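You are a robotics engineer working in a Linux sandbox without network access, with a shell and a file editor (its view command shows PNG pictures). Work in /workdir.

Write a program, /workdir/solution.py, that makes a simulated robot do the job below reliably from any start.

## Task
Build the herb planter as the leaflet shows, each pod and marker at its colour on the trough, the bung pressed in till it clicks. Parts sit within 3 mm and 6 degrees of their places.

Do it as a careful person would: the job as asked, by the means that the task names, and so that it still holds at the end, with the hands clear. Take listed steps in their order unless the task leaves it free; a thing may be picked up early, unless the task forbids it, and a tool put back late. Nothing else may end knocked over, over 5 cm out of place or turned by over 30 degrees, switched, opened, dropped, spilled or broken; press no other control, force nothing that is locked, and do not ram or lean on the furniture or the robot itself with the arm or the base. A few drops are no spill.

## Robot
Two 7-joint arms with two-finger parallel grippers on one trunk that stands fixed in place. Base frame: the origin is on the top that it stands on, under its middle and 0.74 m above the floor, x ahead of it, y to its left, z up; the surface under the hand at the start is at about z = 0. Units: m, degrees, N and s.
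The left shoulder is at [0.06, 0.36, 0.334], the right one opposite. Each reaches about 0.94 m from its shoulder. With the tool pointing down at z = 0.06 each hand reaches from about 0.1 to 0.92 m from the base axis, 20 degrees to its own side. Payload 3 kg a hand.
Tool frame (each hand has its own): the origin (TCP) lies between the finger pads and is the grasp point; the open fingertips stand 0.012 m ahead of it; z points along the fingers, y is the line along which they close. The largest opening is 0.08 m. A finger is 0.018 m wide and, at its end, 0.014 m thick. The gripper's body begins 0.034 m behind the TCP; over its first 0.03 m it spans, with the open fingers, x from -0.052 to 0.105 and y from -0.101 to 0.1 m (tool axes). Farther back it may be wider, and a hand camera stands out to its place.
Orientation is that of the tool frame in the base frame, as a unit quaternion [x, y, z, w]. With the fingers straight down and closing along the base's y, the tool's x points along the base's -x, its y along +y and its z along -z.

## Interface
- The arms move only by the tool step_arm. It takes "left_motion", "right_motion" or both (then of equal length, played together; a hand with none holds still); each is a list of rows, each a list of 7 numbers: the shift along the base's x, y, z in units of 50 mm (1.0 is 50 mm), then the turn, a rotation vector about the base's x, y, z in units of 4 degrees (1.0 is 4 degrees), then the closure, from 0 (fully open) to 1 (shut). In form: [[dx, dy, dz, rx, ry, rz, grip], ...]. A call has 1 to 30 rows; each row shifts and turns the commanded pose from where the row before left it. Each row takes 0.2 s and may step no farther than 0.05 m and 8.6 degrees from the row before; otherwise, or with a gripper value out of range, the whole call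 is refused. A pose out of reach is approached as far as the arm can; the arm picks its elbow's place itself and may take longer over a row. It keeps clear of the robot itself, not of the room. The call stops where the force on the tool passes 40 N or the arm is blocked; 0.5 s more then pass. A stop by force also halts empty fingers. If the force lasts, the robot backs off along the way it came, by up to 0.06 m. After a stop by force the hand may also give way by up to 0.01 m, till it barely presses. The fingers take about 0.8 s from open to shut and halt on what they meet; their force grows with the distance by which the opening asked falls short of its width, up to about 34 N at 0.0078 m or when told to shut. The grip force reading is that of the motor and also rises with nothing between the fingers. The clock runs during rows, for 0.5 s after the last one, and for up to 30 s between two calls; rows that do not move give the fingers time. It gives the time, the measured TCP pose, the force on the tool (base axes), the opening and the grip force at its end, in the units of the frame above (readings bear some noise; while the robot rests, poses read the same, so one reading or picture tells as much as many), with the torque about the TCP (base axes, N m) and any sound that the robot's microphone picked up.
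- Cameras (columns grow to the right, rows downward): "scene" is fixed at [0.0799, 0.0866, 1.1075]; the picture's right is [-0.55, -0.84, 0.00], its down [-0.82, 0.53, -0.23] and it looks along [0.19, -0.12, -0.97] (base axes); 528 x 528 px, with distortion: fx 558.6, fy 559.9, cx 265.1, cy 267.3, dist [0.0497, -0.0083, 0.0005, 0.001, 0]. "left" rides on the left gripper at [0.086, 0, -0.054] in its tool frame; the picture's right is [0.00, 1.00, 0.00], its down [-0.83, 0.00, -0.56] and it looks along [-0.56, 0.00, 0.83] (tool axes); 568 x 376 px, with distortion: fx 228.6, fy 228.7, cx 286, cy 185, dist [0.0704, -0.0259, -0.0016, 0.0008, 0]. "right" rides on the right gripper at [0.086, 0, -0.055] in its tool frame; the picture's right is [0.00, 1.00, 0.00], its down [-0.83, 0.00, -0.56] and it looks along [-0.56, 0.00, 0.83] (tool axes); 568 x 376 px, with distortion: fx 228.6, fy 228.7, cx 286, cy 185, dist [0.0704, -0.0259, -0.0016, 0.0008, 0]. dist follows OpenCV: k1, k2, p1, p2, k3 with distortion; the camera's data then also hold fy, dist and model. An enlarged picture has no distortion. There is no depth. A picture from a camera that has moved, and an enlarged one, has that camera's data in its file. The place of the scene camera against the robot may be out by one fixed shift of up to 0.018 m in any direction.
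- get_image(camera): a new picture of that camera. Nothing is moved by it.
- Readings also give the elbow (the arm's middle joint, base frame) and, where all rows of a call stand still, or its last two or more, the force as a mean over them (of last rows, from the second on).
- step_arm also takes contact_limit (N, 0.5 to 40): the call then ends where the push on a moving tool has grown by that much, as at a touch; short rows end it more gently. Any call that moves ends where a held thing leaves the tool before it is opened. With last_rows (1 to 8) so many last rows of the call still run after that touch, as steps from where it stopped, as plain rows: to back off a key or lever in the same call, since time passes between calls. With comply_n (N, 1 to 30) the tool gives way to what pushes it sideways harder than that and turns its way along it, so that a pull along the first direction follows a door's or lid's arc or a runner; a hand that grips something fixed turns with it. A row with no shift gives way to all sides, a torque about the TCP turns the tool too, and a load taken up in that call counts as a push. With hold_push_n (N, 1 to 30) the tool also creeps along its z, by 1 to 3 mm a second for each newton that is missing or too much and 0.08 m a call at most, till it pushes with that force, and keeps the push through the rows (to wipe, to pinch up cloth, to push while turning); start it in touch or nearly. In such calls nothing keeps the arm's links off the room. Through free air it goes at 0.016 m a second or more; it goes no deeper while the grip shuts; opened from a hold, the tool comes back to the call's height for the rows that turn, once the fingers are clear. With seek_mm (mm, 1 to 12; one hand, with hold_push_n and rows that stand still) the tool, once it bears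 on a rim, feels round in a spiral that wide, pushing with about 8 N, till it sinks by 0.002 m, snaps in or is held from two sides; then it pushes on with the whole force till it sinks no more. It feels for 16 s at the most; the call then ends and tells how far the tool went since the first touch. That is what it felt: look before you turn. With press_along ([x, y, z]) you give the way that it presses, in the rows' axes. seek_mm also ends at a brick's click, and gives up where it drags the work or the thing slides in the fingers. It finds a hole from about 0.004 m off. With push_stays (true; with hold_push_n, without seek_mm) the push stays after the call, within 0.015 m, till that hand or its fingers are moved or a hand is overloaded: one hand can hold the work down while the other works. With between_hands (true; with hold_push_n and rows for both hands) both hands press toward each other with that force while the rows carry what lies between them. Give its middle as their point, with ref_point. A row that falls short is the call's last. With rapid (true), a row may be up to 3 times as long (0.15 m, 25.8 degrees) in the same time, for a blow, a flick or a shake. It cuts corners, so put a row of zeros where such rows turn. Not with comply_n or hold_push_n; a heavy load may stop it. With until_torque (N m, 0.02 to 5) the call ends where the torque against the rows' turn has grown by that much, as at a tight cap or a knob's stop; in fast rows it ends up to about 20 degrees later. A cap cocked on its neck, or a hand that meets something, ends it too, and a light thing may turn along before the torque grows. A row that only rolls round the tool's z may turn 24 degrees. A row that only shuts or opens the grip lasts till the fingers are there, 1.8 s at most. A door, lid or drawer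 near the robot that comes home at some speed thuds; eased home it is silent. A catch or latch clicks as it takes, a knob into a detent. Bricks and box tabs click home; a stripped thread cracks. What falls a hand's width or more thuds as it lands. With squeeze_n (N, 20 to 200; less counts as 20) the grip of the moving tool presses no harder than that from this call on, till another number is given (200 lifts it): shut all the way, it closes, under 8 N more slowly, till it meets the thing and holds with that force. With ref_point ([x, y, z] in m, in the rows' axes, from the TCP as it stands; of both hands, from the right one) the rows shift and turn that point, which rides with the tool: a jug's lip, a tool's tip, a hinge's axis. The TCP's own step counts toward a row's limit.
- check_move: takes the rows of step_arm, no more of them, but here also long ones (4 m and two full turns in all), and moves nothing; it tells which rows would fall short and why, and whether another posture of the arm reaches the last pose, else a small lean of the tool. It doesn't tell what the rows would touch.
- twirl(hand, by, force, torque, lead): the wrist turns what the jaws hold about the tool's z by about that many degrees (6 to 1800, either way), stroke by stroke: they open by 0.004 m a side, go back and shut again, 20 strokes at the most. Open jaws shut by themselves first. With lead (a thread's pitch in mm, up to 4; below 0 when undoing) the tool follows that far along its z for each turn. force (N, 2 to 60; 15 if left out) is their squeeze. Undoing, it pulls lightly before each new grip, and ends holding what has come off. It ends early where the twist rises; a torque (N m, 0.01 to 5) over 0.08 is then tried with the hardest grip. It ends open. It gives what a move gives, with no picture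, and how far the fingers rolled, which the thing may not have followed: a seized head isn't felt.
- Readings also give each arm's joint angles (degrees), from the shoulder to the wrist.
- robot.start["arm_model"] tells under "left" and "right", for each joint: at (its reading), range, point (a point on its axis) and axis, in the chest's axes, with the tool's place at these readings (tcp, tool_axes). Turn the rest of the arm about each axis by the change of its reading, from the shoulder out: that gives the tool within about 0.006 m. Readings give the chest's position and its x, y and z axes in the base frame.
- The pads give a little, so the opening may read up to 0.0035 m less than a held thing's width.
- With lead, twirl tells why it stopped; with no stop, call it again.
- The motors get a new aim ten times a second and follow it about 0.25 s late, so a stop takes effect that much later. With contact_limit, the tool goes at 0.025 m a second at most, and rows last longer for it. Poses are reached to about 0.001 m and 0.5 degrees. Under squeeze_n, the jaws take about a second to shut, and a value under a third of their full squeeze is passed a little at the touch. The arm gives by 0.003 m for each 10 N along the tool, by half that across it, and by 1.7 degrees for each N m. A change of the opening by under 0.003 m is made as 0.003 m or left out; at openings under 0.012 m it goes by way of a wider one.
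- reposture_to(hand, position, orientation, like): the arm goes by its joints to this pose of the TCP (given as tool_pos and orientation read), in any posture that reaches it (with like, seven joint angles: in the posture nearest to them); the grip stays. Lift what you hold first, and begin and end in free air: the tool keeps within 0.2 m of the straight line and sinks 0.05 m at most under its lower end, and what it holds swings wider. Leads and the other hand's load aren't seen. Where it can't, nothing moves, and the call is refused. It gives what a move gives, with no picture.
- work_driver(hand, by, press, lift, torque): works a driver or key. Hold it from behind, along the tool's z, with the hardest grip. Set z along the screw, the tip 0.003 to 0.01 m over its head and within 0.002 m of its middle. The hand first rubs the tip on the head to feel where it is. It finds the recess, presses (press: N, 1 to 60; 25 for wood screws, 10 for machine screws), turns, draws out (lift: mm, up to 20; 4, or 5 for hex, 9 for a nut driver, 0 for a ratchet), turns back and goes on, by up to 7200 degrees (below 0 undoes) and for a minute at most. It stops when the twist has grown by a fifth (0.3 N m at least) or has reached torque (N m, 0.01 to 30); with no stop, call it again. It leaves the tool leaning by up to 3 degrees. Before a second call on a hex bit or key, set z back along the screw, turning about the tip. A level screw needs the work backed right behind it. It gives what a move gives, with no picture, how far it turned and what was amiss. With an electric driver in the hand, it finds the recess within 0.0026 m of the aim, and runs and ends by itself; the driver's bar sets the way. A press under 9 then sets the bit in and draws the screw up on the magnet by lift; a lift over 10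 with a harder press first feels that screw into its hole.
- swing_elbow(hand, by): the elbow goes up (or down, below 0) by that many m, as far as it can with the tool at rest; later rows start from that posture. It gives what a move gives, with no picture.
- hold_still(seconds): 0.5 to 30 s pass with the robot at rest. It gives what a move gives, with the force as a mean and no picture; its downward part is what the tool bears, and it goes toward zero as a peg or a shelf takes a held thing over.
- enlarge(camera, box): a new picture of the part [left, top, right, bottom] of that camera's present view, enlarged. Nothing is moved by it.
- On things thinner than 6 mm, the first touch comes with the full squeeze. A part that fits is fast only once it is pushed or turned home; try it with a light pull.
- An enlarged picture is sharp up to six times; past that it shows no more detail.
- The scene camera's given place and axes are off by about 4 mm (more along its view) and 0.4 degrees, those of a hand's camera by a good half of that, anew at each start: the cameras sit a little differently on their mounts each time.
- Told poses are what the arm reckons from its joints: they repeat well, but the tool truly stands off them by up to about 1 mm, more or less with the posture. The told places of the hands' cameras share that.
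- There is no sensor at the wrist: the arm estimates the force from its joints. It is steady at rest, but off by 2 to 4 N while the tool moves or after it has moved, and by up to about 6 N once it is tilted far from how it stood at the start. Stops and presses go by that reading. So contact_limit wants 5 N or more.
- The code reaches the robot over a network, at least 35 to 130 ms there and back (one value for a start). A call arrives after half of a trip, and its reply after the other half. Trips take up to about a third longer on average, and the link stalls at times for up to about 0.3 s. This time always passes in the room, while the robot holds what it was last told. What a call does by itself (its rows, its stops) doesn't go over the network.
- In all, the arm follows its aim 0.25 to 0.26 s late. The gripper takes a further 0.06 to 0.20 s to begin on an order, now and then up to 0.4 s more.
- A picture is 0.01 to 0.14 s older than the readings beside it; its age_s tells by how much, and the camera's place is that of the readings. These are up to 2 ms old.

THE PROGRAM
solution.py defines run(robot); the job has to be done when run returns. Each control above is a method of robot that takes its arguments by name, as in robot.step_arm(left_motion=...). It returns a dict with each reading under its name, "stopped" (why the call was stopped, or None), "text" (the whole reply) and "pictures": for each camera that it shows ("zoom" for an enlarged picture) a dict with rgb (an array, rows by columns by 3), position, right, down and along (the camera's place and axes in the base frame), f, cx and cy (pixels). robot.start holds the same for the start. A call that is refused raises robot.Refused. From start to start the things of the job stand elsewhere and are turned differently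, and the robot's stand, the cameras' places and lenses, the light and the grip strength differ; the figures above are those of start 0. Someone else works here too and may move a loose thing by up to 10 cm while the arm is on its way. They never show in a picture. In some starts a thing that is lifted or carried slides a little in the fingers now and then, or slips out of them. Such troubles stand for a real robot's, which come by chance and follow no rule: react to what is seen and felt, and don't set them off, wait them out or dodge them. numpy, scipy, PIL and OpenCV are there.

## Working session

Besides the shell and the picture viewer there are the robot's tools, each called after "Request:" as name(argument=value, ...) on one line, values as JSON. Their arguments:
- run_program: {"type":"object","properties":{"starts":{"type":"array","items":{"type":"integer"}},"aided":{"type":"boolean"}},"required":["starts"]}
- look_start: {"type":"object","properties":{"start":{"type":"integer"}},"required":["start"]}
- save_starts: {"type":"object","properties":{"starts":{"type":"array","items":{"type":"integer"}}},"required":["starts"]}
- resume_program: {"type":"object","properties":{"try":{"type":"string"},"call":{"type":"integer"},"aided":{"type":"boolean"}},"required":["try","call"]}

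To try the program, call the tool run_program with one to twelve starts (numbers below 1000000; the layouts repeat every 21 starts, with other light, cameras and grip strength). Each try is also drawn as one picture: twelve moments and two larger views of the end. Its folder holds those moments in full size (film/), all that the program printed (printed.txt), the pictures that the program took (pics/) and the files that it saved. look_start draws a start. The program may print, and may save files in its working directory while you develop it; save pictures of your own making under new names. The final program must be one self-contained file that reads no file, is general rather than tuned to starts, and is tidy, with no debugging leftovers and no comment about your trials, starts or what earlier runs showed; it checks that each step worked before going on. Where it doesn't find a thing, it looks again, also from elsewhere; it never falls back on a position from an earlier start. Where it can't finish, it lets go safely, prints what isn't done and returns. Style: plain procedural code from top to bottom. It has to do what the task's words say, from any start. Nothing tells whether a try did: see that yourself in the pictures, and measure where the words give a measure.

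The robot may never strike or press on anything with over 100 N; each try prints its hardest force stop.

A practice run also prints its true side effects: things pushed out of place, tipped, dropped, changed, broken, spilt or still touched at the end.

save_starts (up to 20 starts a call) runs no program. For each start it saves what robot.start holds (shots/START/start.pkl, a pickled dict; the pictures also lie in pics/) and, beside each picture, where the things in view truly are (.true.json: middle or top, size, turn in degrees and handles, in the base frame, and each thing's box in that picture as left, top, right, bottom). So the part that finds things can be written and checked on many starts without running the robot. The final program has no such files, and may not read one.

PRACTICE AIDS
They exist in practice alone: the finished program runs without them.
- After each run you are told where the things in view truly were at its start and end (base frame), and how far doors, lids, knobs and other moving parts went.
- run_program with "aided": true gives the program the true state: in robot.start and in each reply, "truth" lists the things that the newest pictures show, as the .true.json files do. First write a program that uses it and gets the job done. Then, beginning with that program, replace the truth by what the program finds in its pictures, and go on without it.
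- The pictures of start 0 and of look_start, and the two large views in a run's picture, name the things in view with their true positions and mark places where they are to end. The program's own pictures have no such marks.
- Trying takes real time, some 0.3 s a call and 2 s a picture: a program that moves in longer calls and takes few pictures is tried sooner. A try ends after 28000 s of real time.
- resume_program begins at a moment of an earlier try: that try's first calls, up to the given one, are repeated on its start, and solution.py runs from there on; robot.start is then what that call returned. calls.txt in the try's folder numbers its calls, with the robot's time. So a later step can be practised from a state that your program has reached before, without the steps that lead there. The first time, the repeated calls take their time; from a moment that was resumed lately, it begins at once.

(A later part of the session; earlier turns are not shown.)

```bash
cd /workdir; cp solution.py dev/stub.py; cp dev/final_v7.py solution.py; md5sum solution.py; cat src/20_parts.py; cat dev/tail.py; cat dev/s8.py
```

```text
e6f53eb07356a59ee199c09e6db3e891  solution.py
# ---------------------------------------------------------------- the kit

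HERBS = ('green', 'purple', 'yellow')
TOP = 72.0
MAT_TOP = 10.0
PITCH = 66.0
POST_PLACES = [(148, 8), (-148, 8)]


def slab(length, width, bottom, top, x=0, y=0):
    return box([x - length / 2, y - width / 2, bottom], [x + length / 2, y + width / 2, top])


def hole(radius, height, x=0, y=0):
    return 'mark', drum(radius, height - 0.02, height + 0.02, x, y)


# Each kind of part as coloured pieces, standing upright on its own origin. A mark is drawn on a face.
PIECES = {
    'trough': [('trough', slab(330, 105, TOP - 0.1, TOP)), ('mark', slab(200.7, 58.7, TOP, TOP + 0.02, 0, 8)),
               hole(7.18, TOP, -148, 8), hole(7.18, TOP, 148, 8),
               hole(10.9, TOP, -121, -30), hole(10.07, TOP, 121, -30),
               *[('mark', slab(12.5, 4.5, TOP, TOP + 0.02, k * PITCH, -39)) for k in (-1, 0, 1)]],
    'plate': [('cream', slab(199.8, 57.6, 0, 15))] + [hole(21.4, z, k * PITCH) for k in (-1, 0, 1) for z in (0, 15)],
    'basket': [('black', drum(25.9, 47, 55)), ('black', drum(16.95, 0, 47, top_radius=21)), hole(19.45, 55)],
    'dome': [('cream', drum(8, 39, 51.6)), ('cream', drum(8, 51.6, 53, top_radius=6.5)), ('clear', drum(29.5, 0, 34)),
             ('clear', drum(29.5, 34, 39, top_radius=24))],
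    'bung': [('orange', drum(13.75, 8, 19.6)), ('orange', drum(13.75, 19.6, 20.6, top_radius=12.75)),
             ('orange', drum(10.6, 1.5, 8)), ('orange', drum(9.1, 0, 1.5, top_radius=10.6))],
    'tube': [('teal', drum(7.2, 0, 84)), ('glass', drum(9.8, 0.3, 83.7))],
    'float': [('red', drum(6.3, 80.2, 100)), ('red', drum(4.1, 78, 80.2, top_radius=6.3)), ('red', drum(2.4, 22, 78)),
              ('white', drum(6.7, 1, 22)), ('white', drum(5.7, 0, 1, top_radius=6.7))],
    'post': [('wood', drum(7, 2, 158)), ('wood', drum(5.5, 0, 2, top_radius=7)), ('wood', drum(4, 158, 168.5)),
             ('wood', drum(4, 168.5, 170, top_radius=2.7))],
    'bar': [('white', slab(330, 32, 0, 13)), ('mark', slab(240, 8, 13.4, 13.42)),
            *[hole(4.57, z, x) for x in (-148, 148) for z in (0, 13)]],
}
for herb in HERBS:
    PIECES[herb + ' pod'] = [(herb, drum(17.4, 54, 62)), (herb, drum(17.4, 62, 63, top_radius=16.3)),
                             ('brown', drum(17.38, 43, 54)), ('brown', drum(13.6, 1, 43, top_radius=17.38)),
                             ('brown', drum(12.5, 0, 1, top_radius=13.6))]
    PIECES[herb + ' marker'] = [(herb, slab(33.8, 3.5, 16.25, 45.8)), (herb, slab(12, 3.5, 0.2, 16.25))]


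def solids_of(kind):
    return [solid for colour, solid in PIECES[kind] if colour != 'mark']


@lru_cache(None)
def corners_of(kind):
    """The corners of the box that just holds a part."""
    halves = [(at[:3, 3], size if shape == 'box' else np.array([size[:2].max(), size[:2].max(), size[2]]))
              for shape, at, size in solids_of(kind)]
    ends = np.min([middle - half for middle, half in halves], 0), np.max([middle + half for middle, half in halves], 0)
    return np.array([[ends[i][0], ends[j][1], ends[k][2]] for i in (0, 1) for j in (0, 1) for k in (0, 1)])


def middle_of(kind):
    return corners_of(kind).mean(0)


def span_of(kind):
    return np.ptp(corners_of(kind), axis=0).max()


# The mat, the stands of the lamp bar, the holders and what stands in them, in the frame of the trough as it is found.
GROUND = [box([-400, -141, -5], [385, 158, MAT_TOP])] + [slab(14, 24, 10, 48, u, 117.3) for u in (-125, 125)]
HOLDERS = [drum(13, 10, 28, -290, 72), drum(13, 10, 28, -355, 72),
           drum(12, 10, 28, -355, -28), drum(15, 10, 28, -355, -93),
           *[slab(42, 14, 10, 27, -290, v) for v in (2, -53, -108)],
           *[drum(22, 10, 19, -225, v) for v in (-92.5, -17.5, 57.5)]]
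HOLDER_PLACES = {'post': [(-290, 72, 10), (-355, 72, 10)], 'float': [(-355, -28, 10)], 'tube': [(-355, -93, 10)],
                 'marker': [(-290, v, 11) for v in (2, -53, -108)], 'bar': [(0, 117.3, 49)]}
TROUGH_WALLS = [box([-165, -52.5, 0], [165, -21.4, TOP]), box([-165, 37.4, 0], [165, 52.5, TOP]), slab(330, 105, 0, 18),
                box([-165, -52.5, 0], [-100.4, 52.5, TOP]), box([100.4, -52.5, 0], [165, 52.5, TOP])]

# Where each kind belongs on the trough (the height of its bottom) and the height of the rim that it has to pass.
SEAT_HEIGHTS = {'plate': (66, TOP), 'basket': (35, 81), 'pod': (39, 90), 'dome': (81, 102), 'marker': (56, TOP),
                'bung': (64, TOP), 'tube': (18, TOP), 'float': (18, 102), 'post': (18, TOP), 'bar': (176, 188)}

# The tilts at which each kind can come to rest.
RESTS = {'plate': [0, 90], 'basket': [0, 80, 180], 'pod': [0, 84, 180], 'dome': [0, 90, 139], 'marker': [0, 90],
         'bung': [0, 61, 90, 180], 'tube': [0, 90], 'float': [0, 90], 'post': [0, 90], 'bar': [0, 90, 180]}


def family(kind):
    return kind.split()[-1]


def nearest_rest(kind, tilt):
    return min(RESTS[family(kind)], key=lambda rest: abs(rest - tilt))


def depth_of(kind):
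    """How far a part goes down from the rim to its seat."""
    bottom, rim = SEAT_HEIGHTS[family(kind)]
    return rim - bottom


def is_round(kind):
    return solids_of(kind)[0][0] == 'drum'


@lru_cache(None)
def surface_of(kind, spacing=5.0):
    """Points all over a part's surface."""
    clouds = []
    for shape, at, size in solids_of(kind):
        steps = [np.linspace(-1, 1, int(2 * half / spacing) + 2) for half in size]
        if shape == 'box':
            cloud = np.stack(np.meshgrid(*steps), -1).reshape(-1, 3)
            cloud = cloud[np.abs(cloud).max(1) == 1] * size
        else:
            around = np.linspace(0, 2 * np.pi, 4 * int(1.5 * size[0] / spacing + 2), endpoint=False)
            rings = [(np.interp(z, [-1, 1], size[:2]), z * size[2]) for z in steps[2]]
            rings += [(share * size[k], z * size[2]) for k, z in enumerate((-1, 1)) for share in (0.3, 0.65)]
            cloud = np.array([(r * np.cos(a), r * np.sin(a), z) for r, z in rings for a in around])
        clouds.append(carry(at, cloud))
    return np.vstack(clouds)


def tilt_of(pose):
    return angle(pose[..., :3, 2], UP)


def resting(kind, tilt, yaw, spot):
    """A part's pose with its middle over a spot and its lowest point at the spot's height."""
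    axes = rot(2, yaw) @ rot(0, tilt)
    place = np.array(spot, float) - axes @ middle_of(kind)
    place[2] = spot[2] - (surface_of(kind) @ axes[2]).min()
    return frame(place, axes)


# ======== development logging
import pickle as _pk, time as _tm, traceback as _tb
np.set_printoptions(precision=2,suppress=True,linewidth=190)
import builtins as _bi
_DBG=open('debug.txt','w')
def print(*a,**k):
    _bi.print(*a,file=_DBG,flush=True)
    if str(a[0]).startswith(('Not done','The planter','Traceback','The trough')): _bi.print(*a)
_LOG={'views':[],'fits':[],'events':[]}
_LOUD=[False]; _KEYS=set()
def _t(): return '[%4d %3d]'%(now['readings'].get('t',0),len(_LOG['views']))
def _pv(p): return np.concatenate([p[:3,3],[tilt_of(p),heading(p[:3,0])]])
def _d(a,b): return np.concatenate([(inverse(a)@b)[:3,3],Rotation.from_matrix((inverse(a)@b)[:3,:3]).as_rotvec(degrees=True)])
def _state(): return {k:_pk.loads(_pk.dumps(now.get(k))) for k in ('parts','mat','trough','fixtures','camera fix','colour cast','ruled out')}
def _wrap(name,before=None,after=None):
    f=globals()[name]
    def g(*a,**k):
        c=before(*a,**k) if before else None
        r=f(*a,**k)
        if after: after(r,c,*a,**k)
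        return r
    globals()[name]=g
def _photo(v,c,*a):
    v['id']=len(_LOG['views']); _LOG['views'].append({k:x for k,x in v.items() if k not in('rgb','smooth')})
_wrap('photograph',after=_photo)
def _note(r,c,reply):
    s={k:v for k,v in reply.items() if k not in _KEYS and not k.startswith('stopped in')} if _KEYS and 'left_tool_pos' in reply else None
    if not _KEYS: _KEYS.update(reply); _KEYS.update(['stopped','text','pictures','truth','stops so far']+[h+x for h in HANDS for x in ('_mean force'," joints allow a turn about the tool's z of")])
    if reply.get('stopped') or s: print(_t(),'     stopped:',str(reply.get('stopped')).replace('the force on the tool changed by as much as was asked','touch').split('; the commanded')[0][:160],s or '')
    if 'text' in reply: _LOG['events'].append((len(_LOG['views']),reply['text'],reply.get('truth')))
_wrap('note',after=_note)
def _ev(tag,part,views,**k): _LOG['fits'].append(dict(tag=tag,kind=part['kind'],pose=part['pose'],idx=[p is part for p in now['parts']].index(True),views=[v['id'] for v in views],state=_state(),**k))
def _survey(r,c):
    if now['trough'] is None: return print('survey failed')
    print(_t(),'survey',r,_pv(now['trough']),now['colour cast'],{h:_d(np.eye(4),now['camera fix'][h]) for h in HANDS})
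    print('   ',' | '.join('%s %s'%(p['kind'],'LOST' if p['pose'] is None else '%.2f'%p['score']+(' t%d'%tilt_of(p['pose']) if tilt_of(p['pose'])>2 else '')) for p in now['parts'])); _LOG['world']=_state()
_wrap('survey',after=_survey)
_wrap('plan_step',before=lambda s,p:_tm.process_time(),after=lambda r,c,s,p:print(_t(),'== %s: %s cost %.0f lean %.0f yaw %.0f at %s %s (%.0fs)'%(r['part']['kind'],r['hand'],r['cost'],angle(r['tool'][:3,2],-UP),heading(r['tool'][:3,0]),_pv(r['part']['pose']).round(),'' if r['goal']['step'] else 'STAGE',_tm.process_time()-c) if r else '== NO PLAN'))
def _cred(r,c,views,part,score,pose):
    if r: part['score']=score
_wrap('credible',after=_cred)
_wrap('search',before=lambda p:print(_t(),'search',p['kind'],p['last pose'] is not None and p['last pose'][:3,3]),after=lambda r,c,p:print(_t(),'  found',r and (_pv(p['pose']),'%.2f'%p['score'])))
def _stood(r,c,views,part,score,pose):
    if _LOUD[0]: print(_t(),'   refit %.2f (was %.2f)'%(r[0],part['score']),(r[1]-part['pose'])[:3,3],'tilt %.1f free %.2f/%.1f'%(tilt_of(r[1]),score,tilt_of(pose))); _ev('refit',dict.__call__(part) if 0 else part,views,result=r)
_wrap('grounded',after=_stood)
_r0=refit
def refit(*a):
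    _LOUD[0]=True
    try: return _r0(*a)
    finally: _LOUD[0]=False
_wrap('take',after=lambda r,c,plan:print(_t(),'   held %.1f'%plan['part']['width'],_d(inverse(plan['hold']['tool']),plan['part']['in hand'])))
def _lih(r,c,h,views):
    p=now['held'][h]; k=p['kind']; b=np.array([[0,0,0.],[0,0,corners_of(k)[-1,2]]]); d=carry(p['in hand'],b)-carry(c,b)
    print(_t(),'   in hand %.2f bottom %s top %s turn %s'%(_F[-7],d[0],d[1],turn_between(c,p['in hand'])),'SLID' if any(_O[-2:]) else ''); _ev('hand',p,views,prior=c,hand=h)
_wrap('look_in_hand',before=lambda h,v:now['held'][h]['in hand'],after=_lih)
_wrap('track_trough',before=lambda v,p:now['trough'],after=lambda r,c,v,p:(print(_t(),'   trough %.2f'%_S[0],_d(c,now['trough'])[[0,1,2,5]]),_ev('trough',p,v,result=(0,now['trough']),prior=c)))
def _sink(r,c,h,b):
    p=now['held'][h]; print(_t(),'   sink left %.1f'%r,'F',reading(h,'contact_force'),'off',tool_of(h)[:2,3]-b[:2],'at',carry(inverse(now['trough']),(tool_of(h)@p['in hand'])[:3,3]) if p else '','open %.1f'%opening_of(h))
_wrap('sink',before=lambda h,b:tool_of(h),after=_sink)
def _play(r,c,h,rows,**o):
    if 'hold_push_n' in o or o.get('contact_limit',0)>20: print(_t(),'   push moved',(tool_of(h)-c)[:3,3],'F',reading(h,'contact_force'))
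_wrap('play',before=lambda h,*a,**o:tool_of(h),after=_play)
_S=[0]
_F=[]; _O=[0]
_wrap('fit',after=lambda r,c,*a,**k:(_S.__setitem__(0,r[0]),_F.append(r[0])))
_wrap('outdoes',after=lambda r,c,*a:_O.append(r))
_wrap('examine',before=lambda p:(_pv(p['pose']),p['score']),after=lambda r,c,p:print(_t(),'  examine',p['kind'],c[0].round(),'%.2f'%c[1],'->',r and (_pv(p['pose']).round(),'%.2f'%p['score'])))
_wrap('seated_pose',after=lambda r,c,v,p:(print(_t(),'   confirm %.2f'%r[0],_d(p['pose'],r[1]),'' if sits_at(p['seat'],r[1]) else 'OFF'),_ev('confirm',p,v,result=r)))
_wrap('set_down',before=lambda h:print(_t(),'set down'))
_wrap('regain_trough',before=lambda h:print(_t(),'regain'),after=lambda r,c,h:print(_t(),'  trough now',_pv(now['trough'])))
_run=run
def run(robot):
    try: _run(robot)
    except Exception: _tb.print_exc(); print(_tb.format_exc())
    finally:
        _LOG['end']=_state(); _pk.dump(_LOG,open('log.pkl','wb')); print('cpu %.0f'%_tm.process_time())

_wrap('glide',after=lambda r,c,h,t:print(_t(),'   glide',t[-1][:3,3]))
_wrap('reposture',after=lambda r,c,h,q:(not r or np.abs(q-joints_of(h)).max()>20) and print(_t(),'   reposture',r,q.round(),joints_of(h).round()))
def _save(step):
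    s={k:v for k,v in now.items() if k not in('robot','lens')}; s['readings']={k:v for k,v in now['readings'].items() if k not in('pictures','truth','text')}
    s['lens']={h:dict(now['lens'][h],rgb=now['lens'][h]['rgb'].shape) for h in HANDS}
    _LOG.setdefault('saves',[]).append((step,_pk.dumps(s),dict(SEAT_HEIGHTS)))
_wrap('try_step',before=_save)
exec(open('/workdir/dev/lib.py').read())
import re
L=load_run(sys.argv[1]); h=sys.argv[2]; a,b=map(float,sys.argv[3:5])
for n,t,_ in L['events']:
    T=float(re.search(r't: (.*)',t).group(1))
    if a<=T<=b:
        g=lambda k:np.array(eval(re.search(h+'_'+k+r': (.*)',t).group(1)))
        print('%.1f'%T,n,g('tool_pos')*1000,'F',g('contact_force'),'open',g('opening')*1000,g('gripper_force'),[l[:150] for l in t.splitlines() if 'stop' in l or 'reach' in l or 'heard' in l])
```

```bash
cd /workdir; sed -n 1,140p src/70_plan.py; ls runs/036_start110/pics | sed -n 1,60p | tr '\n' ' '
```

```text
# ---------------------------------------------------------------- choosing how to hold a part

# For each kind: the point between the pads, the width there, how far ahead of the TCP it lies, and a cost.
GRIPS = {
    'plate': [((x, 0, 8), 23.2, 6, 0) for x in (-33, 33)],
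    'basket': [((0, 0, 51), 52, 9.5, 0), ((0, 0, 35), 41, 4, 4), ((0, 0, 12), 36.5, 4, 12)],
    'pod': [((0, 0, 57), 34.6, 8.5, 0), ((0, 0, 48), 34.6, 4, 3), ((0, 0, 14), 30, 4, 12)],
    'dome': [((0, 0, 48), 16, 7, 0), ((0, 0, 22), 59, 4, 5)],
    'marker': [((0, 0, 36), 34, 3, 0), ((0, 0, 25), 34, 3, 8)],
    'bung': [((0, 0, 15), 27.5, 6, 0), ((0, 0, 4), 21.2, 8, 10)],
    'tube': [((0, 0, z), 19.6, 3, cost) for z, cost in ((74, 0), (42, 12), (12, 14))],
    'float': [((0, 0, 93), 12.5, 5, 0), ((0, 0, 50), 5, 5, 14), ((0, 0, 11), 13, 5, 12)],
    'post': [((0, 0, z), 14, 4, cost) for z, cost in ((145, 0), (100, 1), (55, 12), (15, 14))],
    'bar': [((x, 0, 6.5), 32, 6, 0) for x in (-120, 120)],
}
SPARE_OPENING = 10.0
STEEPEST = 61.0
EASY, HARD = 12, 36
HEIGHTS = np.array([0, 6, 14, 25, 40, 55, 70, 85, 100, 120, 145, 175, 210.0])


def turns_of(kind):
    """The turns about its axis after which a part is the same as before."""
    return frame(axes=rot(2, np.arange(0, 360, 15) if is_round(kind) else [0]))


def own_gap(kind, tools, opening):
    """The room between the hand, at some poses in a part's frame, and that part. Fingers go into the plate's holes."""
    balls = PALM_BALLS if kind == 'plate' else np.vstack([PALM_BALLS, finger_balls(opening)])
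    return ball_gap(solids_of(kind), tools, balls, 3)


@lru_cache(None)
def holds_of(kind):
    """The ways to hold a part: the tool's pose in the part's frame, the width and a cost."""
    holds = []
    tilts = {'plate': [0], 'bar': [0, -10, 10, -20, 20]}.get(kind, np.arange(-180, 180, 7.5))
    for point, width, depth, cost in GRIPS[family(kind)]:
        for spin in [0] if is_round(kind) else [0, 180] if kind == 'bar' else [90, 270]:
            for tilt in tilts:
                for side, ahead in [(side, ahead) for side in (0, -5, 5) for ahead in {depth, (depth + 11) / 2, 11}]:
                    axes = rot(2, spin) @ rot(1, tilt) @ DOWN
                    tool = frame(point - axes @ [side, 0, ahead], axes)
                    blind = kind == 'bar' and point[0] * axes[0, 0] < 0
                    if not blind and own_gap(kind, tool, width + 7) > 2:
                        holds.append({'tool': tool, 'width': width, 'leeway': max(0, 6 - ahead),
                                      'cost': cost + abs(side) / 2.5 + (ahead - depth) / 2})
    return holds


def tight_holds(part):
    """For a round part that stands too near to something for the usual holds: the roomiest of many random ones."""
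    kind, solids, chance = part['kind'], solids_around(part), np.random.default_rng(3)
    point, width, depth, _ = GRIPS[family(kind)][0]
    low, high = np.array([-360, -14, -180, -6, depth]), np.array([360, 14, 180, 6, 12])
    trials = chance.uniform(low, high, (40000, 5))
    for scatter in (1, 0.6, 0.4, 0.2):
        spin, roll, tilt, side, ahead = trials.T[..., None]
        axes = (rot(2, spin) @ rot(0, roll) @ rot(1, tilt) @ DOWN)[:, 0]
        holds = frame(point - side * axes[:, :, 0] - ahead * axes[:, :, 2], axes)
        usable = lean_cost(part['pose'] @ holds) < np.inf
        trials, holds, tools = trials[usable], holds[usable], part['pose'] @ holds[usable]
        room = np.min([ball_gap(solids, tools, PALM_BALLS, 10) - 2.4, ball_gap(BODY, tools, HULL_BALLS) - 26,
                       3 * ball_gap(solids, tools, finger_balls(width + SPARE_OPENING), 4) - 2,
                       3 * own_gap(kind, holds, width + 8) - 2], 0)
        costs = np.abs(trials[:, 1]) / 5 + np.maximum(0, 6 - room)
        best = np.argsort(costs)[:300]
        changes = scatter * chance.normal(0, [6, 3, 5, 2, 1], (15, len(best), 5))
        trials = np.clip(trials[best] + changes, low, high).reshape(-1, 5)
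    return [{'tool': holds[k], 'width': width, 'leeway': 0, 'cost': costs[k]} for k in best if room[k] > 0]


def lean_cost(tools):
    """Low for a hand that points down and closes level; infinite where it leans too far."""
    lean, slope = angle(tools[..., :3, 2], -UP), np.abs(90 - angle(tools[..., :3, 1], UP))
    return np.where((lean < STEEPEST) & (slope < 27), lean / 10 + (lean / 35) ** 2 + slope / 4, np.inf)


def approaches(part, poses, hold, opening, costs, watch):
    """The free ways of the hand down to a part in one of these poses, with the points to watch in view. Each is a
    cost, the part's pose, and the tool's poses at the part and above it."""
    kind, solids = part['kind'], solids_around(part)
    balls = np.vstack([PALM_BALLS, finger_balls(opening)])
    wanted = np.where(balls[:, 2] < -33, 12, np.where(balls[:, 2] > 5, 1.5, 4.5))
    loaded = np.vstack([balls, load_balls(kind, inverse(hold['tool']))])
    costs = costs + lean_cost(poses @ hold['tool'])
    poses, costs = poses[costs < np.inf], costs[costs < np.inf]
    if not len(poses):
        return []
    tools, found = poses @ hold['tool'], []
    free = (ball_gap(solids, tools, balls, 3) > 0.4) & (ball_gap(BODY, tools, finger_balls(opening)) > 20)
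    for pose, cost in zip(poses[free], costs[free]):
        tool = pose @ hold['tool']
        path = np.array([shifted(tool, height * unit(UP - tool[2, 1] * tool[:3, 1])) for height in HEIGHTS])
        gaps = distance(solids, carry(path, loaded[:, :3]), 45) - loaded[:, 3]
        above = (gaps.min(1) > 17) & ((carry(path, loaded[:, :3])[..., 2] - loaded[:, 3]).min(1) > 94)
        above &= own_gap(kind, inverse(pose) @ path, opening) >= 3
        above &= HEIGHTS >= 40
        top = above.argmax()
        gaps = gaps[:top + 1, :len(balls)].min(0)
        if not above.any() or (gaps < wanted / 5).any() or own_gap(kind, inverse(pose) @ path, opening).min() < 0.2:
            continue
        eyes = (path[[3, top]] @ MOUNT['left'])[:, :3, 3]
        unseen = np.mean([hidden(solids, eye, carry(pose, watch)) for eye in eyes])
        cramped = np.maximum(0, 1 - gaps / wanted).max()
        found.append((cost + 10 * cramped ** 2 + 16 * unseen ** 2, pose, tool, path[top]))
    return found


def stance(hand, part, ways, near):
    """Of some ways down to a part, the one that an arm takes best from a posture; None if it can take none."""
    ways = [(cost + np.sum(miss_cost(hand, np.array([tool, top]))), pose, tool, top) for cost, pose, tool, top in ways]
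    options = [(way, postures(hand, way[3], np.arange(-197.0, 108, 6))) for way in ways]
    options = [(way, joints) for way, found in options for joints in found[joint_room(found) > 6]]
    if not options:
        return None
    joints = np.array([joints for _, joints in options])
    costs = [way[0] for way, _ in options] + posture_cost(hand, joints) + np.abs(joints - near).max(1) / 70
    order = np.argsort(costs)[:150]
    solids, best = solids_around(part), None
    for k in order[arm_gap(hand, joints[order], solids, REST) > 13][:16]:
        if best and costs[k] >= best['cost']:
            break
        _, pose, tool, top = options[k][0]
        track = follow(hand, joints[k], [shifted(top, (tool - top)[:3, 3] * share) for share in (1 / 3, 2 / 3, 1)])
        if track is not None and arm_gap(hand, track, solids, REST).min() > 10:
            cost = costs[k] + max(0, posture_cost(hand, track[-1]) - posture_cost(hand, joints[k]))
            cost += max(0, 35 - self_gap(hand, track, REST).min()) / 5
            if best is None or cost < best['cost']:
                best = {'cost': cost, 'pose': pose, 'tool': tool, 'top': top, 'joints': joints[k]}
    return best


def ways_to_take(part, hold):
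    poses, watch = part['pose'] @ turns_of(part['kind']), surface_of(part['kind'])[::37]
    return approaches(part, poses, hold, hold['width'] + SPARE_OPENING, np.zeros(len(poses)), watch)


def ways_to_put(part, hold, goal):
    """Where the fingers would be in the way at its seat, a part may be let go short of it."""
000_left.json 000_left.png 000_right.json 000_right.png 000_scene.json 000_scene.png 005_zoom.json 005_zoom.png 006_zoom.json 006_zoom.png 010_zoom.json 010_zoom.png 011_zoom.json 011_zoom.png 015_zoom.json 015_zoom.png 016_zoom.json 016_zoom.png 019_zoom.json 019_zoom.png 020_zoom.json 020_zoom.png 025_zoom.json 025_zoom.png 026_zoom.json 026_zoom.png 030_zoom.json 030_zoom.png 031_zoom.json 031_zoom.png 034_zoom.json 034_zoom.png 035_zoom.json 035_zoom.png 039_zoom.json 039_zoom.png 040_zoom.json 040_zoom.png 048_zoom.json 048_zoom.png 051_zoom.json 051_zoom.png 058_zoom.json 058_zoom.png 059_zoom.json 059_zoom.png 062_zoom.json 062_zoom.png 063_zoom.json 063_zoom.png 065_zoom.json 065_zoom.png 066_zoom.json 066_zoom.png 077_zoom.json 077_zoom.png 078_zoom.json 078_zoom.png 081_zoom.json 081_zoom.png 
```

```bash
cd /workdir; for d in runs/03[345]_start*; do [ -f $d/debug.txt ] && { echo "-- $d"; awk '/== plate/{p=1} /== basket/{p=0} p' $d/debug.txt | grep -E "sink|push|Setback|stopped: the force" | cut -c1-150; }; done | head -150
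```

```text
-- runs/033_start23
[ 107  22]    sink left -0.3 F [ 0.1 -1.   2.1] off [ 0.26 -0.08] at [ 0.06  8.45 65.71] open 23.1
-- runs/033_start24
[ 106  22]    sink left 4.1 F [ 1.4 -0.2  0.5] off [ 0.54 -0.04] at [ 0.01  8.59 70.03] open 23.0
[ 108  22]    push moved [ 0.  -0.3 -4.7] F [-1.2  0.2  8.5]
[ 110  22]    sink left -0.7 F [ 0.2 -0.8 10.5] off [-0.1  0. ] at [ 0.4   8.51 65.43] open 23.0
-- runs/033_start26
[ 105  22]    sink left -0.4 F [ 1.  -1.   1.6] off [ 0.54 -0.55] at [ 0.6   8.66 65.53] open 22.9
-- runs/033_start28
[ 103  22]    sink left 5.0 F [1.3 0.3 0.6] off [0.45 0.43] at [-0.66  8.54 70.51] open 22.7
[ 105  22]    push moved [-0.2 -0.3 -1.2] F [-2.   1.5 10.8]
[ 106  22]    sink left 4.0 F [0.5 0.  1.3] off [0. 0.] at [-0.38  8.27 69.44] open 22.7
[ 115  22]    push moved [-1.2 -0.8 -4.7] F [-0.2  0.3  1.7]
[ 116  22]    sink left -0.7 F [-0.7  0.8  3.4] off [0.1 0. ] at [ 0.64  6.78 65.22] open 22.7
-- runs/033_start30
[ 110  24]    sink left 5.3 F [1.8 1.9 2.1] off [ 0.29 -1.01] at [ 1.05  8.19 71.38] open 23.0
[ 112  24]    push moved [ 0.2 -0.5 -4. ] F [1.3 3.  7. ]
[ 113  24]    sink left 1.2 F [1.7 1.7 2.9] off [-0.2  0.5] at [ 1.24  8.32 67.74] open 23.0
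Setback: the plate does not sit right.
[ 163  34]    sink left 5.0 F [-0.2  0.2  0. ] off [0.13 0.45] at [-0.54  8.18 70.7 ] open 23.4
[ 165  34]    push moved [ 0.4  0.  -0.5] F [-3.5 -1.9  8.8]
[ 166  34]    sink left 3.9 F [-0.9  0.4  1.1] off [0.1 0. ] at [-0.54  8.8  69.58] open 23.4
[ 171  34]    push moved [-2.4 -1.  -5. ] F [ 0.3  1.  -0.2]
[ 172  34]    sink left -1.2 F [-0.8  0.3  1.6] off [0.1 0.1] at [ 0.31  6.03 64.44] open 23.4
-- runs/033_start31
[ 111  22]    sink left 5.1 F [ 0.1  0.7 -0.3] off [ 0.21 -0.07] at [ 0.1   8.16 71.02] open 22.8
[ 112  22]    push moved [ 0.6 -0.2 -5.8] F [-2.6  2.4  6.2]
[ 114  22]    sink left -0.9 F [-0.6  0.7 -0.2] off [-0.2  0. ] at [ 0.36  8.53 64.89] open 22.8
-- runs/033_start34
[ 177  28]    sink left 5.8 F [-0.7  1.2  1.9] off [-0.24 -0.31] at [ 0.24  7.74 71.64] open 22.8
[ 179  28]    push moved [ 0.4  0.  -0.6] F [-2.6  4.3  9.7]
[ 180  28]    sink left 5.1 F [0.2 1.4 0. ] off [0.2 0.1] at [ 0.21  8.36 71.06] open 22.8
[ 184  28]    push moved [ 0.4  0.3 -5.5] F [-1.1  0.4  2. ]
[ 186  28]    sink left -0.5 F [-1.2  1.3  5.7] off [-0.2 -0.1] at [-0.06  9.1  65.37] open 22.8
-- runs/033_start35
[ 108  22]    sink left 5.3 F [ 0.4 -1.1 -1.3] off [-0.14 -0.16] at [ 0.17  7.73 71.35] open 22.8
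[ 110  22]    push moved [ 0.5 -0.5 -0.5] F [-1.6  2.5  8.5]
[ 112  22]    sink left -0.4 F [ 0.7 -1.3 -0.5] off [-0.1  0. ] at [ 0.67  8.35 65.67] open 22.8
-- runs/033_start36
[ 114  26]    sink left 4.9 F [ 1.4 -0.7 -0.9] off [0.06 0.14] at [-0.21  7.97 70.65] open 22.6
[ 116  26]    push moved [ 0.5 -0.4 -0.6] F [0.5 2.4 8.4]
[ 117  26]    sink left 4.4 F [-0.3  3.   7.3] off [-0.1  0. ] at [ 0.18  8.33 70.15] open 22.6
[ 127  26]    push moved [-0.8  0.1 -4.4] F [-0.7 -0.4  2.2]
[ 128  26]    sink left -0.0 F [-1.  -0.8  0.8] off [ 0.  -0.1] at [ 0.18  8.3  65.9 ] open 22.6
-- runs/033_start37
[ 116  22]    sink left 5.8 F [-1.8  0.4  1.2] off [ 0.26 -0.05] at [ 0.03  8.26 71.77] open 23.0
[ 118  22]    push moved [ 0.3 -0.7 -0.6] F [-2.7  2.1  9.4]
[ 120  22]    sink left 4.4 F [-1.4  0.  -0.1] off [-0.4  0.5] at [ 0.29  8.27 70.5 ] open 23.0
[ 131  22]    push moved [-3.   7.  -5.4] F [-2.9  0.3  3. ]
[ 132  22]    sink left -1.1 F [-3.1  1.8  5.7] off [ 0.  -0.1] at [-6.47  5.76 64.93] open 23.0
-- runs/033_start39
[ 109  22]    sink left 4.5 F [-2.5 -0.3 -0.9] off [-0.04 -0.06] at [ 0.21  8.06 70.19] open 23.0
[ 111  22]    push moved [ 0.3 -0.3 -4.7] F [-4.4  2.3  8.1]
[ 113  22]    sink left -0.3 F [-4.4  2.2 11.1] off [ 0.1 -0.1] at [ 0.54  8.48 65.59] open 23.0
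-- runs/033_start40
[ 114  22]    sink left -0.5 F [-1.1  2.1  1.6] off [ 0.36 -0.07] at [ 0.06  8.38 65.46] open 22.9
-- runs/034_start30
[ 106  22]    sink left 5.3 F [1.  1.2 1.9] off [-0.13 -0.22] at [ 0.19  7.69 71.23] open 23.0
[ 108  22]    push moved [ 0.4 -0.4 -0.1] F [-1.9  2.4  9.3]
[ 110  22]    sink left -0.2 F [0.6 0.5 0.6] off [-0.1  0.7] at [-0.14  8.33 65.67] open 23.4
-- runs/034_start34
Setback: the plate is not where it was.
[ 164  30]    sink left -0.3 F [-1.7  0.5  2.9] off [-0.29 -0.  ] at [-0.08  7.66 65.49] open 23.1
-- runs/034_start42
[ 109  22]    sink left -0.2 F [-1.2 -0.2  1.3] off [0.75 0.22] at [-0.14  8.79 65.67] open 23.1
-- runs/034_start43
[ 111  22]    sink left 5.2 F [-0.4 -0.3  1.9] off [-0.09 -0.75] at [ 0.74  7.77 71.17] open 23.2
[ 113  22]    push moved [ 0.2 -0.1 -0.5] F [-0.9  1.5  7. ]
[ 114  22]    sink left 4.8 F [-0.1 -0.3  1.9] off [0.  0.3] at [ 0.57  7.89 70.83] open 23.2
[ 118  22]    push moved [ 0.7 -0.1 -5.1] F [-0.1 -1.1  0.9]
[ 120  22]    sink left -0.3 F [-0.9 -0.6  2.9] off [-0.1  0. ] at [ 0.67  9.05 65.69] open 23.2
-- runs/034_start44
Setback: the plate is not where it was.
[ 139  30]    sink left 1.3 F [-0.4 -1.4  2.8] off [-0.29  0.17] at [-0.34  7.65 67.63] open 23.1
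[ 141  30]    push moved [ 0.2 -0.7 -2.2] F [ 0.9 -1.3  7.5]
[ 143  30]    sink left -0.9 F [ 0.1 -0.4 11.3] off [0. 0.] at [ 0.5   7.91 65.16] open 23.1
-- runs/034_start45
[ 109  22]    sink left -0.4 F [-1.7 -0.2  3.2] off [ 0.06 -0.16] at [ 0.19  8.08 65.66] open 23.1
-- runs/034_start46
[ 110  22]    sink left 3.9 F [ 0.2  0.5 -1.3] off [ 0.36 -0.2 ] at [ 0.32  8.35 69.61] open 23.0
[ 112  22]    push moved [ 0.3 -1.  -0.4] F [-2.1  3.7 12.5]
[ 114  22]    sink left 2.4 F [-1.7  2.4 -1.1] off [-0.1  1. ] at [ 0.15  8.55 68.51] open 23.0
[ 124  22]    push moved [-5.7  7.5 -3.6] F [ 1.6 -8.1  3.1]
[ 125  22]    sink left -1.2 F [ 2.  -7.8  1.8] off [-0.1  0.2] at [-7.49  1.66 64.69] open 23.0
-- runs/034_start47
[ 109  22]    sink left 5.8 F [-0.1 -0.1  1.5] off [ 0.12 -0.53] at [ 0.56  8.04 71.73] open 23.2
[ 110  22]    push moved [ 0.3 -0.2 -2.3] F [0.6 0.7 7.9]
[ 112  22]    sink left 3.8 F [0.7 0.4 1.8] off [-0.2  0.3] at [ 0.55  8.23 69.53] open 23.2
[ 118  22]    push moved [-1.1  1.7 -4.7] F [-1.1  0.6  2. ]
[ 120  22]    sink left -0.9 F [-2.   0.9  1.5] off [ 0.  -0.2] at [-1.34  7.24 65.7 ] open 23.2
-- runs/034_start48
[ 110  22]    sink left -0.4 F [-1.4  2.2  2. ] off [ 0.27 -0.33] at [ 0.36  8.26 65.6 ] open 23.1
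-- runs/034_start49
[ 113  22]    sink left 5.4 F [-0.7  1.9  0.6] off [-0.65  0.1 ] at [-0.1   7.19 71.35] open 23.1
[ 115  22]    push moved [ 0.6 -0.6 -0.7] F [-1.1  5.   9.2]
[ 117  22]    sink left 4.3 F [-0.3  2.8  2.2] off [0. 0.] at [ 0.53  7.71 70.3 ] open 23.1
[ 132  22]    push moved [ 0.2  3.9 -5.7] F [0.4 3.3 1.2]
[ 134  22]    sink left -1.4 F [0.5 2.6 0.9] off [0.2 0. ] at [-3.31  8.58 64.83] open 23.1
-- runs/034_start50
[ 112  22]    sink left -0.5 F [-0.6 -1.5  4.1] off [ 0.42 -0.28] at [ 0.32  8.47 65.48] open 23.1
-- runs/034_start51
[ 108  22]    sink left 5.3 F [-0.1 -0.7 -1.7] off [-0.08 -0.22] at [ 0.21  7.79 71.3 ] open 23.2
[ 109  22]    push moved [ 0.4 -0.5 -0.3] F [-1.7  1.4  6.6]
[ 111  22]    sink left -0.6 F [-0.3 -1.2 -0.6] off [0.1 0.1] at [ 0.61  8.49 65.41] open 23.2
-- runs/035_start54
[ 113  22]    sink left 5.3 F [ 0.9 -0.5  1.1] off [-0.94 -0.2 ] at [ 0.21  7.08 71.23] open 23.2
[ 115  22]    push moved [ 0.8 -0.2 -5.8] F [-0.9  3.3  8.2]
[ 116  22]    sink left -0.5 F [ 0.   3.7 10.9] off [0. 0.] at [ 0.41  7.9  65.43] open 23.2
-- runs/035_start56
[ 113  22]    sink left -0.3 F [ 1.  -1.3  0.9] off [ 0.19 -0.05] at [ 0.09  8.17 65.8 ] open 23.0
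-- runs/035_start58
[ 115  22]    sink left 5.6 F [-0.1  0.4  1.1] off [-1.14 -0.41] at [ 0.48  6.68 71.59] open 23.2
[ 117  22]    push moved [ 0.3 -0.1 -0.3] F [-1.4  2.7  9.2]
[ 118  22]    sink left 5.1 F [-1.3  0.7  1.8] off [0.2 0. ] at [ 0.58  7.17 71.16] open 23.2
[ 122  22]    push moved [ 1.1 -0.2 -5.4] F [1.4 2.2 0.3]
[ 124  22]    sink left -0.4 F [0.3 3.2 4.8] off [-0.2 -0.1] at [ 0.81  8.28 65.66] open 23.2
-- runs/035_start59
[ 114  22]    sink left -0.3 F [1.1 0.3 3.2] off [ 0.32 -0.03] at [-0.01  8.28 65.68] open 23.1
-- runs/035_start60
[ 112  22]    sink left 5.8 F [0.  2.  0.9] off [-0.88 -0.77] at [ 0.73  7.12 71.92] open 23.1
[ 114  22]    push moved [ 0.4 -0.4 -0.1] F [-1.1  3.9  9.1]
[ 115  22]    sink left 5.7 F [0.  1.8 1. ] off [-0.2  0.1] at [ 1.06  7.31 71.75] open 23.1
[ 119  22]    push moved [ 0.9  0.8 -6. ] F [-0.3  1.4  2.7]
[ 121  22]    sink left -0.4 F [0.1 1.9 2.9] off [-0.1 -0.2] at [ 0.47  8.22 65.65] open 23.1
-- runs/035_start62
[ 111  22]    sink left 5.2 F [-1.1  0.9  0.5] off [ 0.6  -0.42] at [ 0.47  8.63 71.07] open 23.1
[ 113  22]    push moved [ 0.1  0.  -0.2] F [-3.8  5.3 10.2]
[ 115  22]    sink left 4.7 F [-2.1  1.4  1. ] off [ 0.1 -0.1] at [ 0.53  8.89 70.64] open 23.1
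[ 120  22]    push moved [-2.6 -0.3 -5.6] F [0.7 1.  3.4]
[ 122  22]    sink left -0.9 F [0.8 0.4 1.6] off [ 0.1 -0.1] at [ 0.93  6.23 65.1 ] open 23.1
-- runs/035_start66
[ 107  22]    sink left 5.0 F [ 0.3 -1.5 -0.5] off [0.12 0.1 ] at [-0.02  8.05 71.2 ] open 23.1
[ 109  22]    push moved [ 0.5 -0.4 -5.5] F [-3.9  1.9 11.8]
[ 110  22]    sink left -0.6 F [-4.2  2.1 13.5] off [0.1 0. ] at [ 0.39  8.74 65.6 ] open 23.1
-- runs/035_start67
[ 110  22]    sink left -0.6 F [-0.3 -0.6  2.9] off [ 0.21 -0.03] at [ 0.05  8.24 65.35] open 23.1
-- runs/035_start71
[ 109  22]    sink left 5.3 F [0.7 0.5 1.7] off [0.5  0.18] at [-0.2   8.56 71.42] open 23.1
[ 111  22]    push moved [ 0.1  0.  -0.2] F [-2.5  4.1 10.8]
[ 113  22]    sink left 5.0 F [1.2 0.2 1.5] off [ 0.1 -0.2] at [-0.01  8.87 71.19] open 23.1
[ 117  22]    push moved [-1.6 -0.5 -5.6] F [-0.3  0.2  4. ]
[ 119  22]    sink left -0.7 F [-0.4  2.6  4.7] off [0.1 0. ] at [ 0.43  7.14 65.41] open 23.1
-- runs/035_start72
[ 108  22]    sink left 4.6 F [ 0.5 -0.9 -0.1] off [ 0.31 -0.04] at [ 0.05  8.26 70.63] open 23.0
[ 110  22]    push moved [ 0.2 -0.3 -5.1] F [-0.5  3.9  8.5]
[ 112  22]    sink left -0.5 F [-1.2  4.6 10.4] off [0. 0.] at [ 0.38  8.49 65.6 ] open 22.9
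-- runs/035_start80
[ 111  22]    sink left 1.5 F [1.1 1.2 0.8] off [ 0.18 -0.84] at [ 1.02  8.15 68.  ] open 23.2
[ 113  22]    push moved [ 0.6 -0.3 -0.1] F [0.4 3.1 9. ]
[ 114  22]    sink left 1.4 F [1.6 0.  0.4] off [-0.2  0.1] at [ 1.27  8.65 68.04] open 23.2
```

```bash
cd /workdir; cat dev/build.sh; cat dev/ed.py; sed -n 1,75p src/10_math.py; sed -n 140,175p src/70_plan.py; grep -n "def seat_pose" -A12 src/*.py; grep -n "def spun_like" -A12 src/*.py
```

```text
#!/bin/bash
# usage: build.sh [extra files]  -> solution.py
cd /workdir
python3 - "$@" <<'P'
import glob,sys
s='\n\n'.join(open(f).read() for f in sorted(glob.glob('src/*.py')))
for f in sys.argv[1:]: s+=open(f).read()
open('solution.py','w').write(s)
compile(s,'solution.py','exec'); print(len(s.splitlines()),'lines')
P
def sub(f,a,b,n=1):
    s=open(f).read(); assert a in s,(f,a); open(f,'w').write(s.replace(a,b,n))
def cut(f,a,b,new):
    s=open(f).read(); i=s.index(a); j=s.index(b,i) if b else len(s); open(f,'w').write(s[:i]+new+s[j:])
# ---------------------------------------------------------------- small geometry

UP = np.array([0.0, 0.0, 1.0])
DOWN = np.diag([-1.0, 1.0, -1.0])


def unit(v):
    v = np.asarray(v, float)
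    return v / np.maximum(np.linalg.norm(v, axis=-1, keepdims=True), 1e-12)


def rot(axis, degrees):
    """Rotation matrices about the axis 0, 1 or 2."""
    a = np.radians(np.asarray(degrees, float))
    m = np.zeros(a.shape + (3, 3))
    i, j = (axis + 1) % 3, (axis + 2) % 3
    m[..., axis, axis] = 1
    m[..., i, i] = m[..., j, j] = np.cos(a)
    m[..., j, i] = np.sin(a)
    m[..., i, j] = -np.sin(a)
    return m


def turn(vector):
    return Rotation.from_rotvec(vector, degrees=True).as_matrix()


def turn_between(start, end):
    return Rotation.from_matrix(end[:3, :3] @ start[:3, :3].T).as_rotvec(degrees=True)


def frame(place=(0, 0, 0), axes=np.eye(3)):
    """4 x 4 poses from places and axes."""
    place, axes = np.asarray(place, float), np.asarray(axes, float)
    pose = np.zeros(np.broadcast_shapes(place.shape[:-1], axes.shape[:-2]) + (4, 4))
    pose[..., :3, :3], pose[..., :3, 3], pose[..., 3, 3] = axes, place, 1
    return pose


def inverse(pose):
    back = np.swapaxes(pose[..., :3, :3], -1, -2)
    return frame(-(back @ pose[..., :3, 3:])[..., 0], back)


def trued(pose):
    """The same pose without the rounding errors that pile up in its axes."""
    return frame(pose[:3, 3], Rotation.from_matrix(pose[:3, :3]).as_matrix())


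def carry(pose, points):
    """Points given in a frame, expressed outside it."""
    points = np.asarray(points, float)
    if pose.ndim == 2:
        return points @ pose[:3, :3].T + pose[:3, 3]
    return points @ np.swapaxes(pose[..., :3, :3], -1, -2) + pose[..., None, :3, 3]


def shifted(pose, by):
    pose = pose.copy()
    pose[..., :3, 3] += by
    return pose


def tip_onto(start, end):
    """The least rotation that takes one direction to another."""
    start, end = unit(start), unit(end)
    axis = np.cross(start, end)
    if np.linalg.norm(axis) < 1e-9:
        axis = np.cross(start, [0.8, 0.6, 0.01])
    return turn(unit(axis) * angle(start, end))


def angle(a, b):
    return np.degrees(np.arccos(np.clip((unit(a) * unit(b)).sum(-1), -1, 1)))

    """Where the fingers would be in the way at its seat, a part may be let go short of it."""
    opening, ways = hold['width'] + SPARE_OPENING, []
    shorts = [short for short in (0, 2.5, 6, 12) if short < depth_of(part['kind']) / 3] if goal['step'] else [0]
    for short in shorts:
        poses = shifted(goal['poses'], short * UP)
        found = approaches(part, poses, hold, opening, goal['costs'] + 1.5 * short, goal['watch'])
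        ways += found
        if len(found) > len(goal['poses']) // 3:
            break
    return ways


def cheapest(plans):
    return min(filter(None, plans), key=lambda plan: plan['cost'], default=None)


def plan_move(part, goal, holds=None):
    """The best hand, hold and stance for taking a part so that it can be put at its goal; None if there is none."""
    starts = part['pose'] @ turns_of(part['kind'])
    holds = holds_of(part['kind']) if holds is None else holds
    bounds = [hold['cost'] + lean_cost(starts @ hold['tool']).min()
              + np.min(goal['costs'] + lean_cost(goal['poses'] @ hold['tool']), initial=np.inf) for hold in holds]
    plans = []
    for k in np.argsort(bounds):
        if bounds[k] == np.inf or len(plans) > 5 or (plans and bounds[k] + 7 > min(plan['cost'] for plan in plans)):
            break
        takes = ways_to_take(part, holds[k])
        puts = takes and ways_to_put(part, holds[k], goal)
        for hand in HANDS if puts else []:
            taking = stance(hand, part, takes, joints_of(hand))
            putting = taking and stance(hand, part, puts, taking['joints'])
            if putting:
                cost = holds[k]['cost'] + taking['cost'] + putting['cost']
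                plans.append(dict(taking, part=part, hand=hand, hold=holds[k], goal=goal, cost=cost))
    return cheapest(plans)

src/25_scene.py:81:def seat_pose(step):
src/25_scene.py-82-    return now['trough'] @ frame([*step['place'], SEAT_HEIGHTS[family(step['kind'])][0]])
src/25_scene.py-83-
src/25_scene.py-84-
src/25_scene.py-85-def sits_at(step, pose):
src/25_scene.py-86-    """Whether a part in this pose has both of its ends at a step's seat, as nearly as the cameras can tell."""
src/25_scene.py-87-    kind, on_seat = step['kind'], inverse(seat_pose(step)) @ pose
src/25_scene.py-88-    ends = np.outer([0, 1], [0, 0, corners_of(kind)[-1, 2]]) if is_round(kind) else corners_of(kind)
src/25_scene.py-89-    misses = [np.linalg.norm(carry(on_seat, ends @ rot(2, half_turn)) - ends, axis=1) for half_turn in (0, 180)]
src/25_scene.py-90-    return tilt_of(on_seat) < 5 and any(miss.mean() < 3.5 and miss.max() < 6 for miss in misses)
src/25_scene.py-91-
src/25_scene.py-92-
src/25_scene.py-93-def load_balls(kind, in_hand):
src/65_find.py:118:def spun_like(kind, pose, like):
src/65_find.py-119-    """The same pose of a part; a round one is spun so that it differs least from another pose."""
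src/65_find.py-120-    return frame(pose[:3, 3], tip_onto(like[:3, 2], pose[:3, 2]) @ like[:3, :3]) if is_round(kind) else pose
src/65_find.py-121-
src/65_find.py-122-
src/65_find.py-123-def colour_share(views, part, pose):
src/65_find.py-124-    """How much of what some views should show of a part in this pose has its colours."""
src/65_find.py-125-    points, hiders, shares = carry(pose, np.vstack(probes_of(part['kind'])[:2])), solids_around(part), []
src/65_find.py-126-    for view in views:
src/65_find.py-127-        colours, shown = samples_at(view, points[None])
src/65_find.py-128-        shown[0] &= ~hidden(hiders + hand_solids(view['tool'], view['opening']), camera_of(view)[:3, 3], points)
src/65_find.py-129-        shares.extend(np.max([likeness(view, colour, colours) for colour in telling_colours(part['kind'])], 0)[shown])
src/65_find.py-130-    return np.mean(shares) if shares else 0
```

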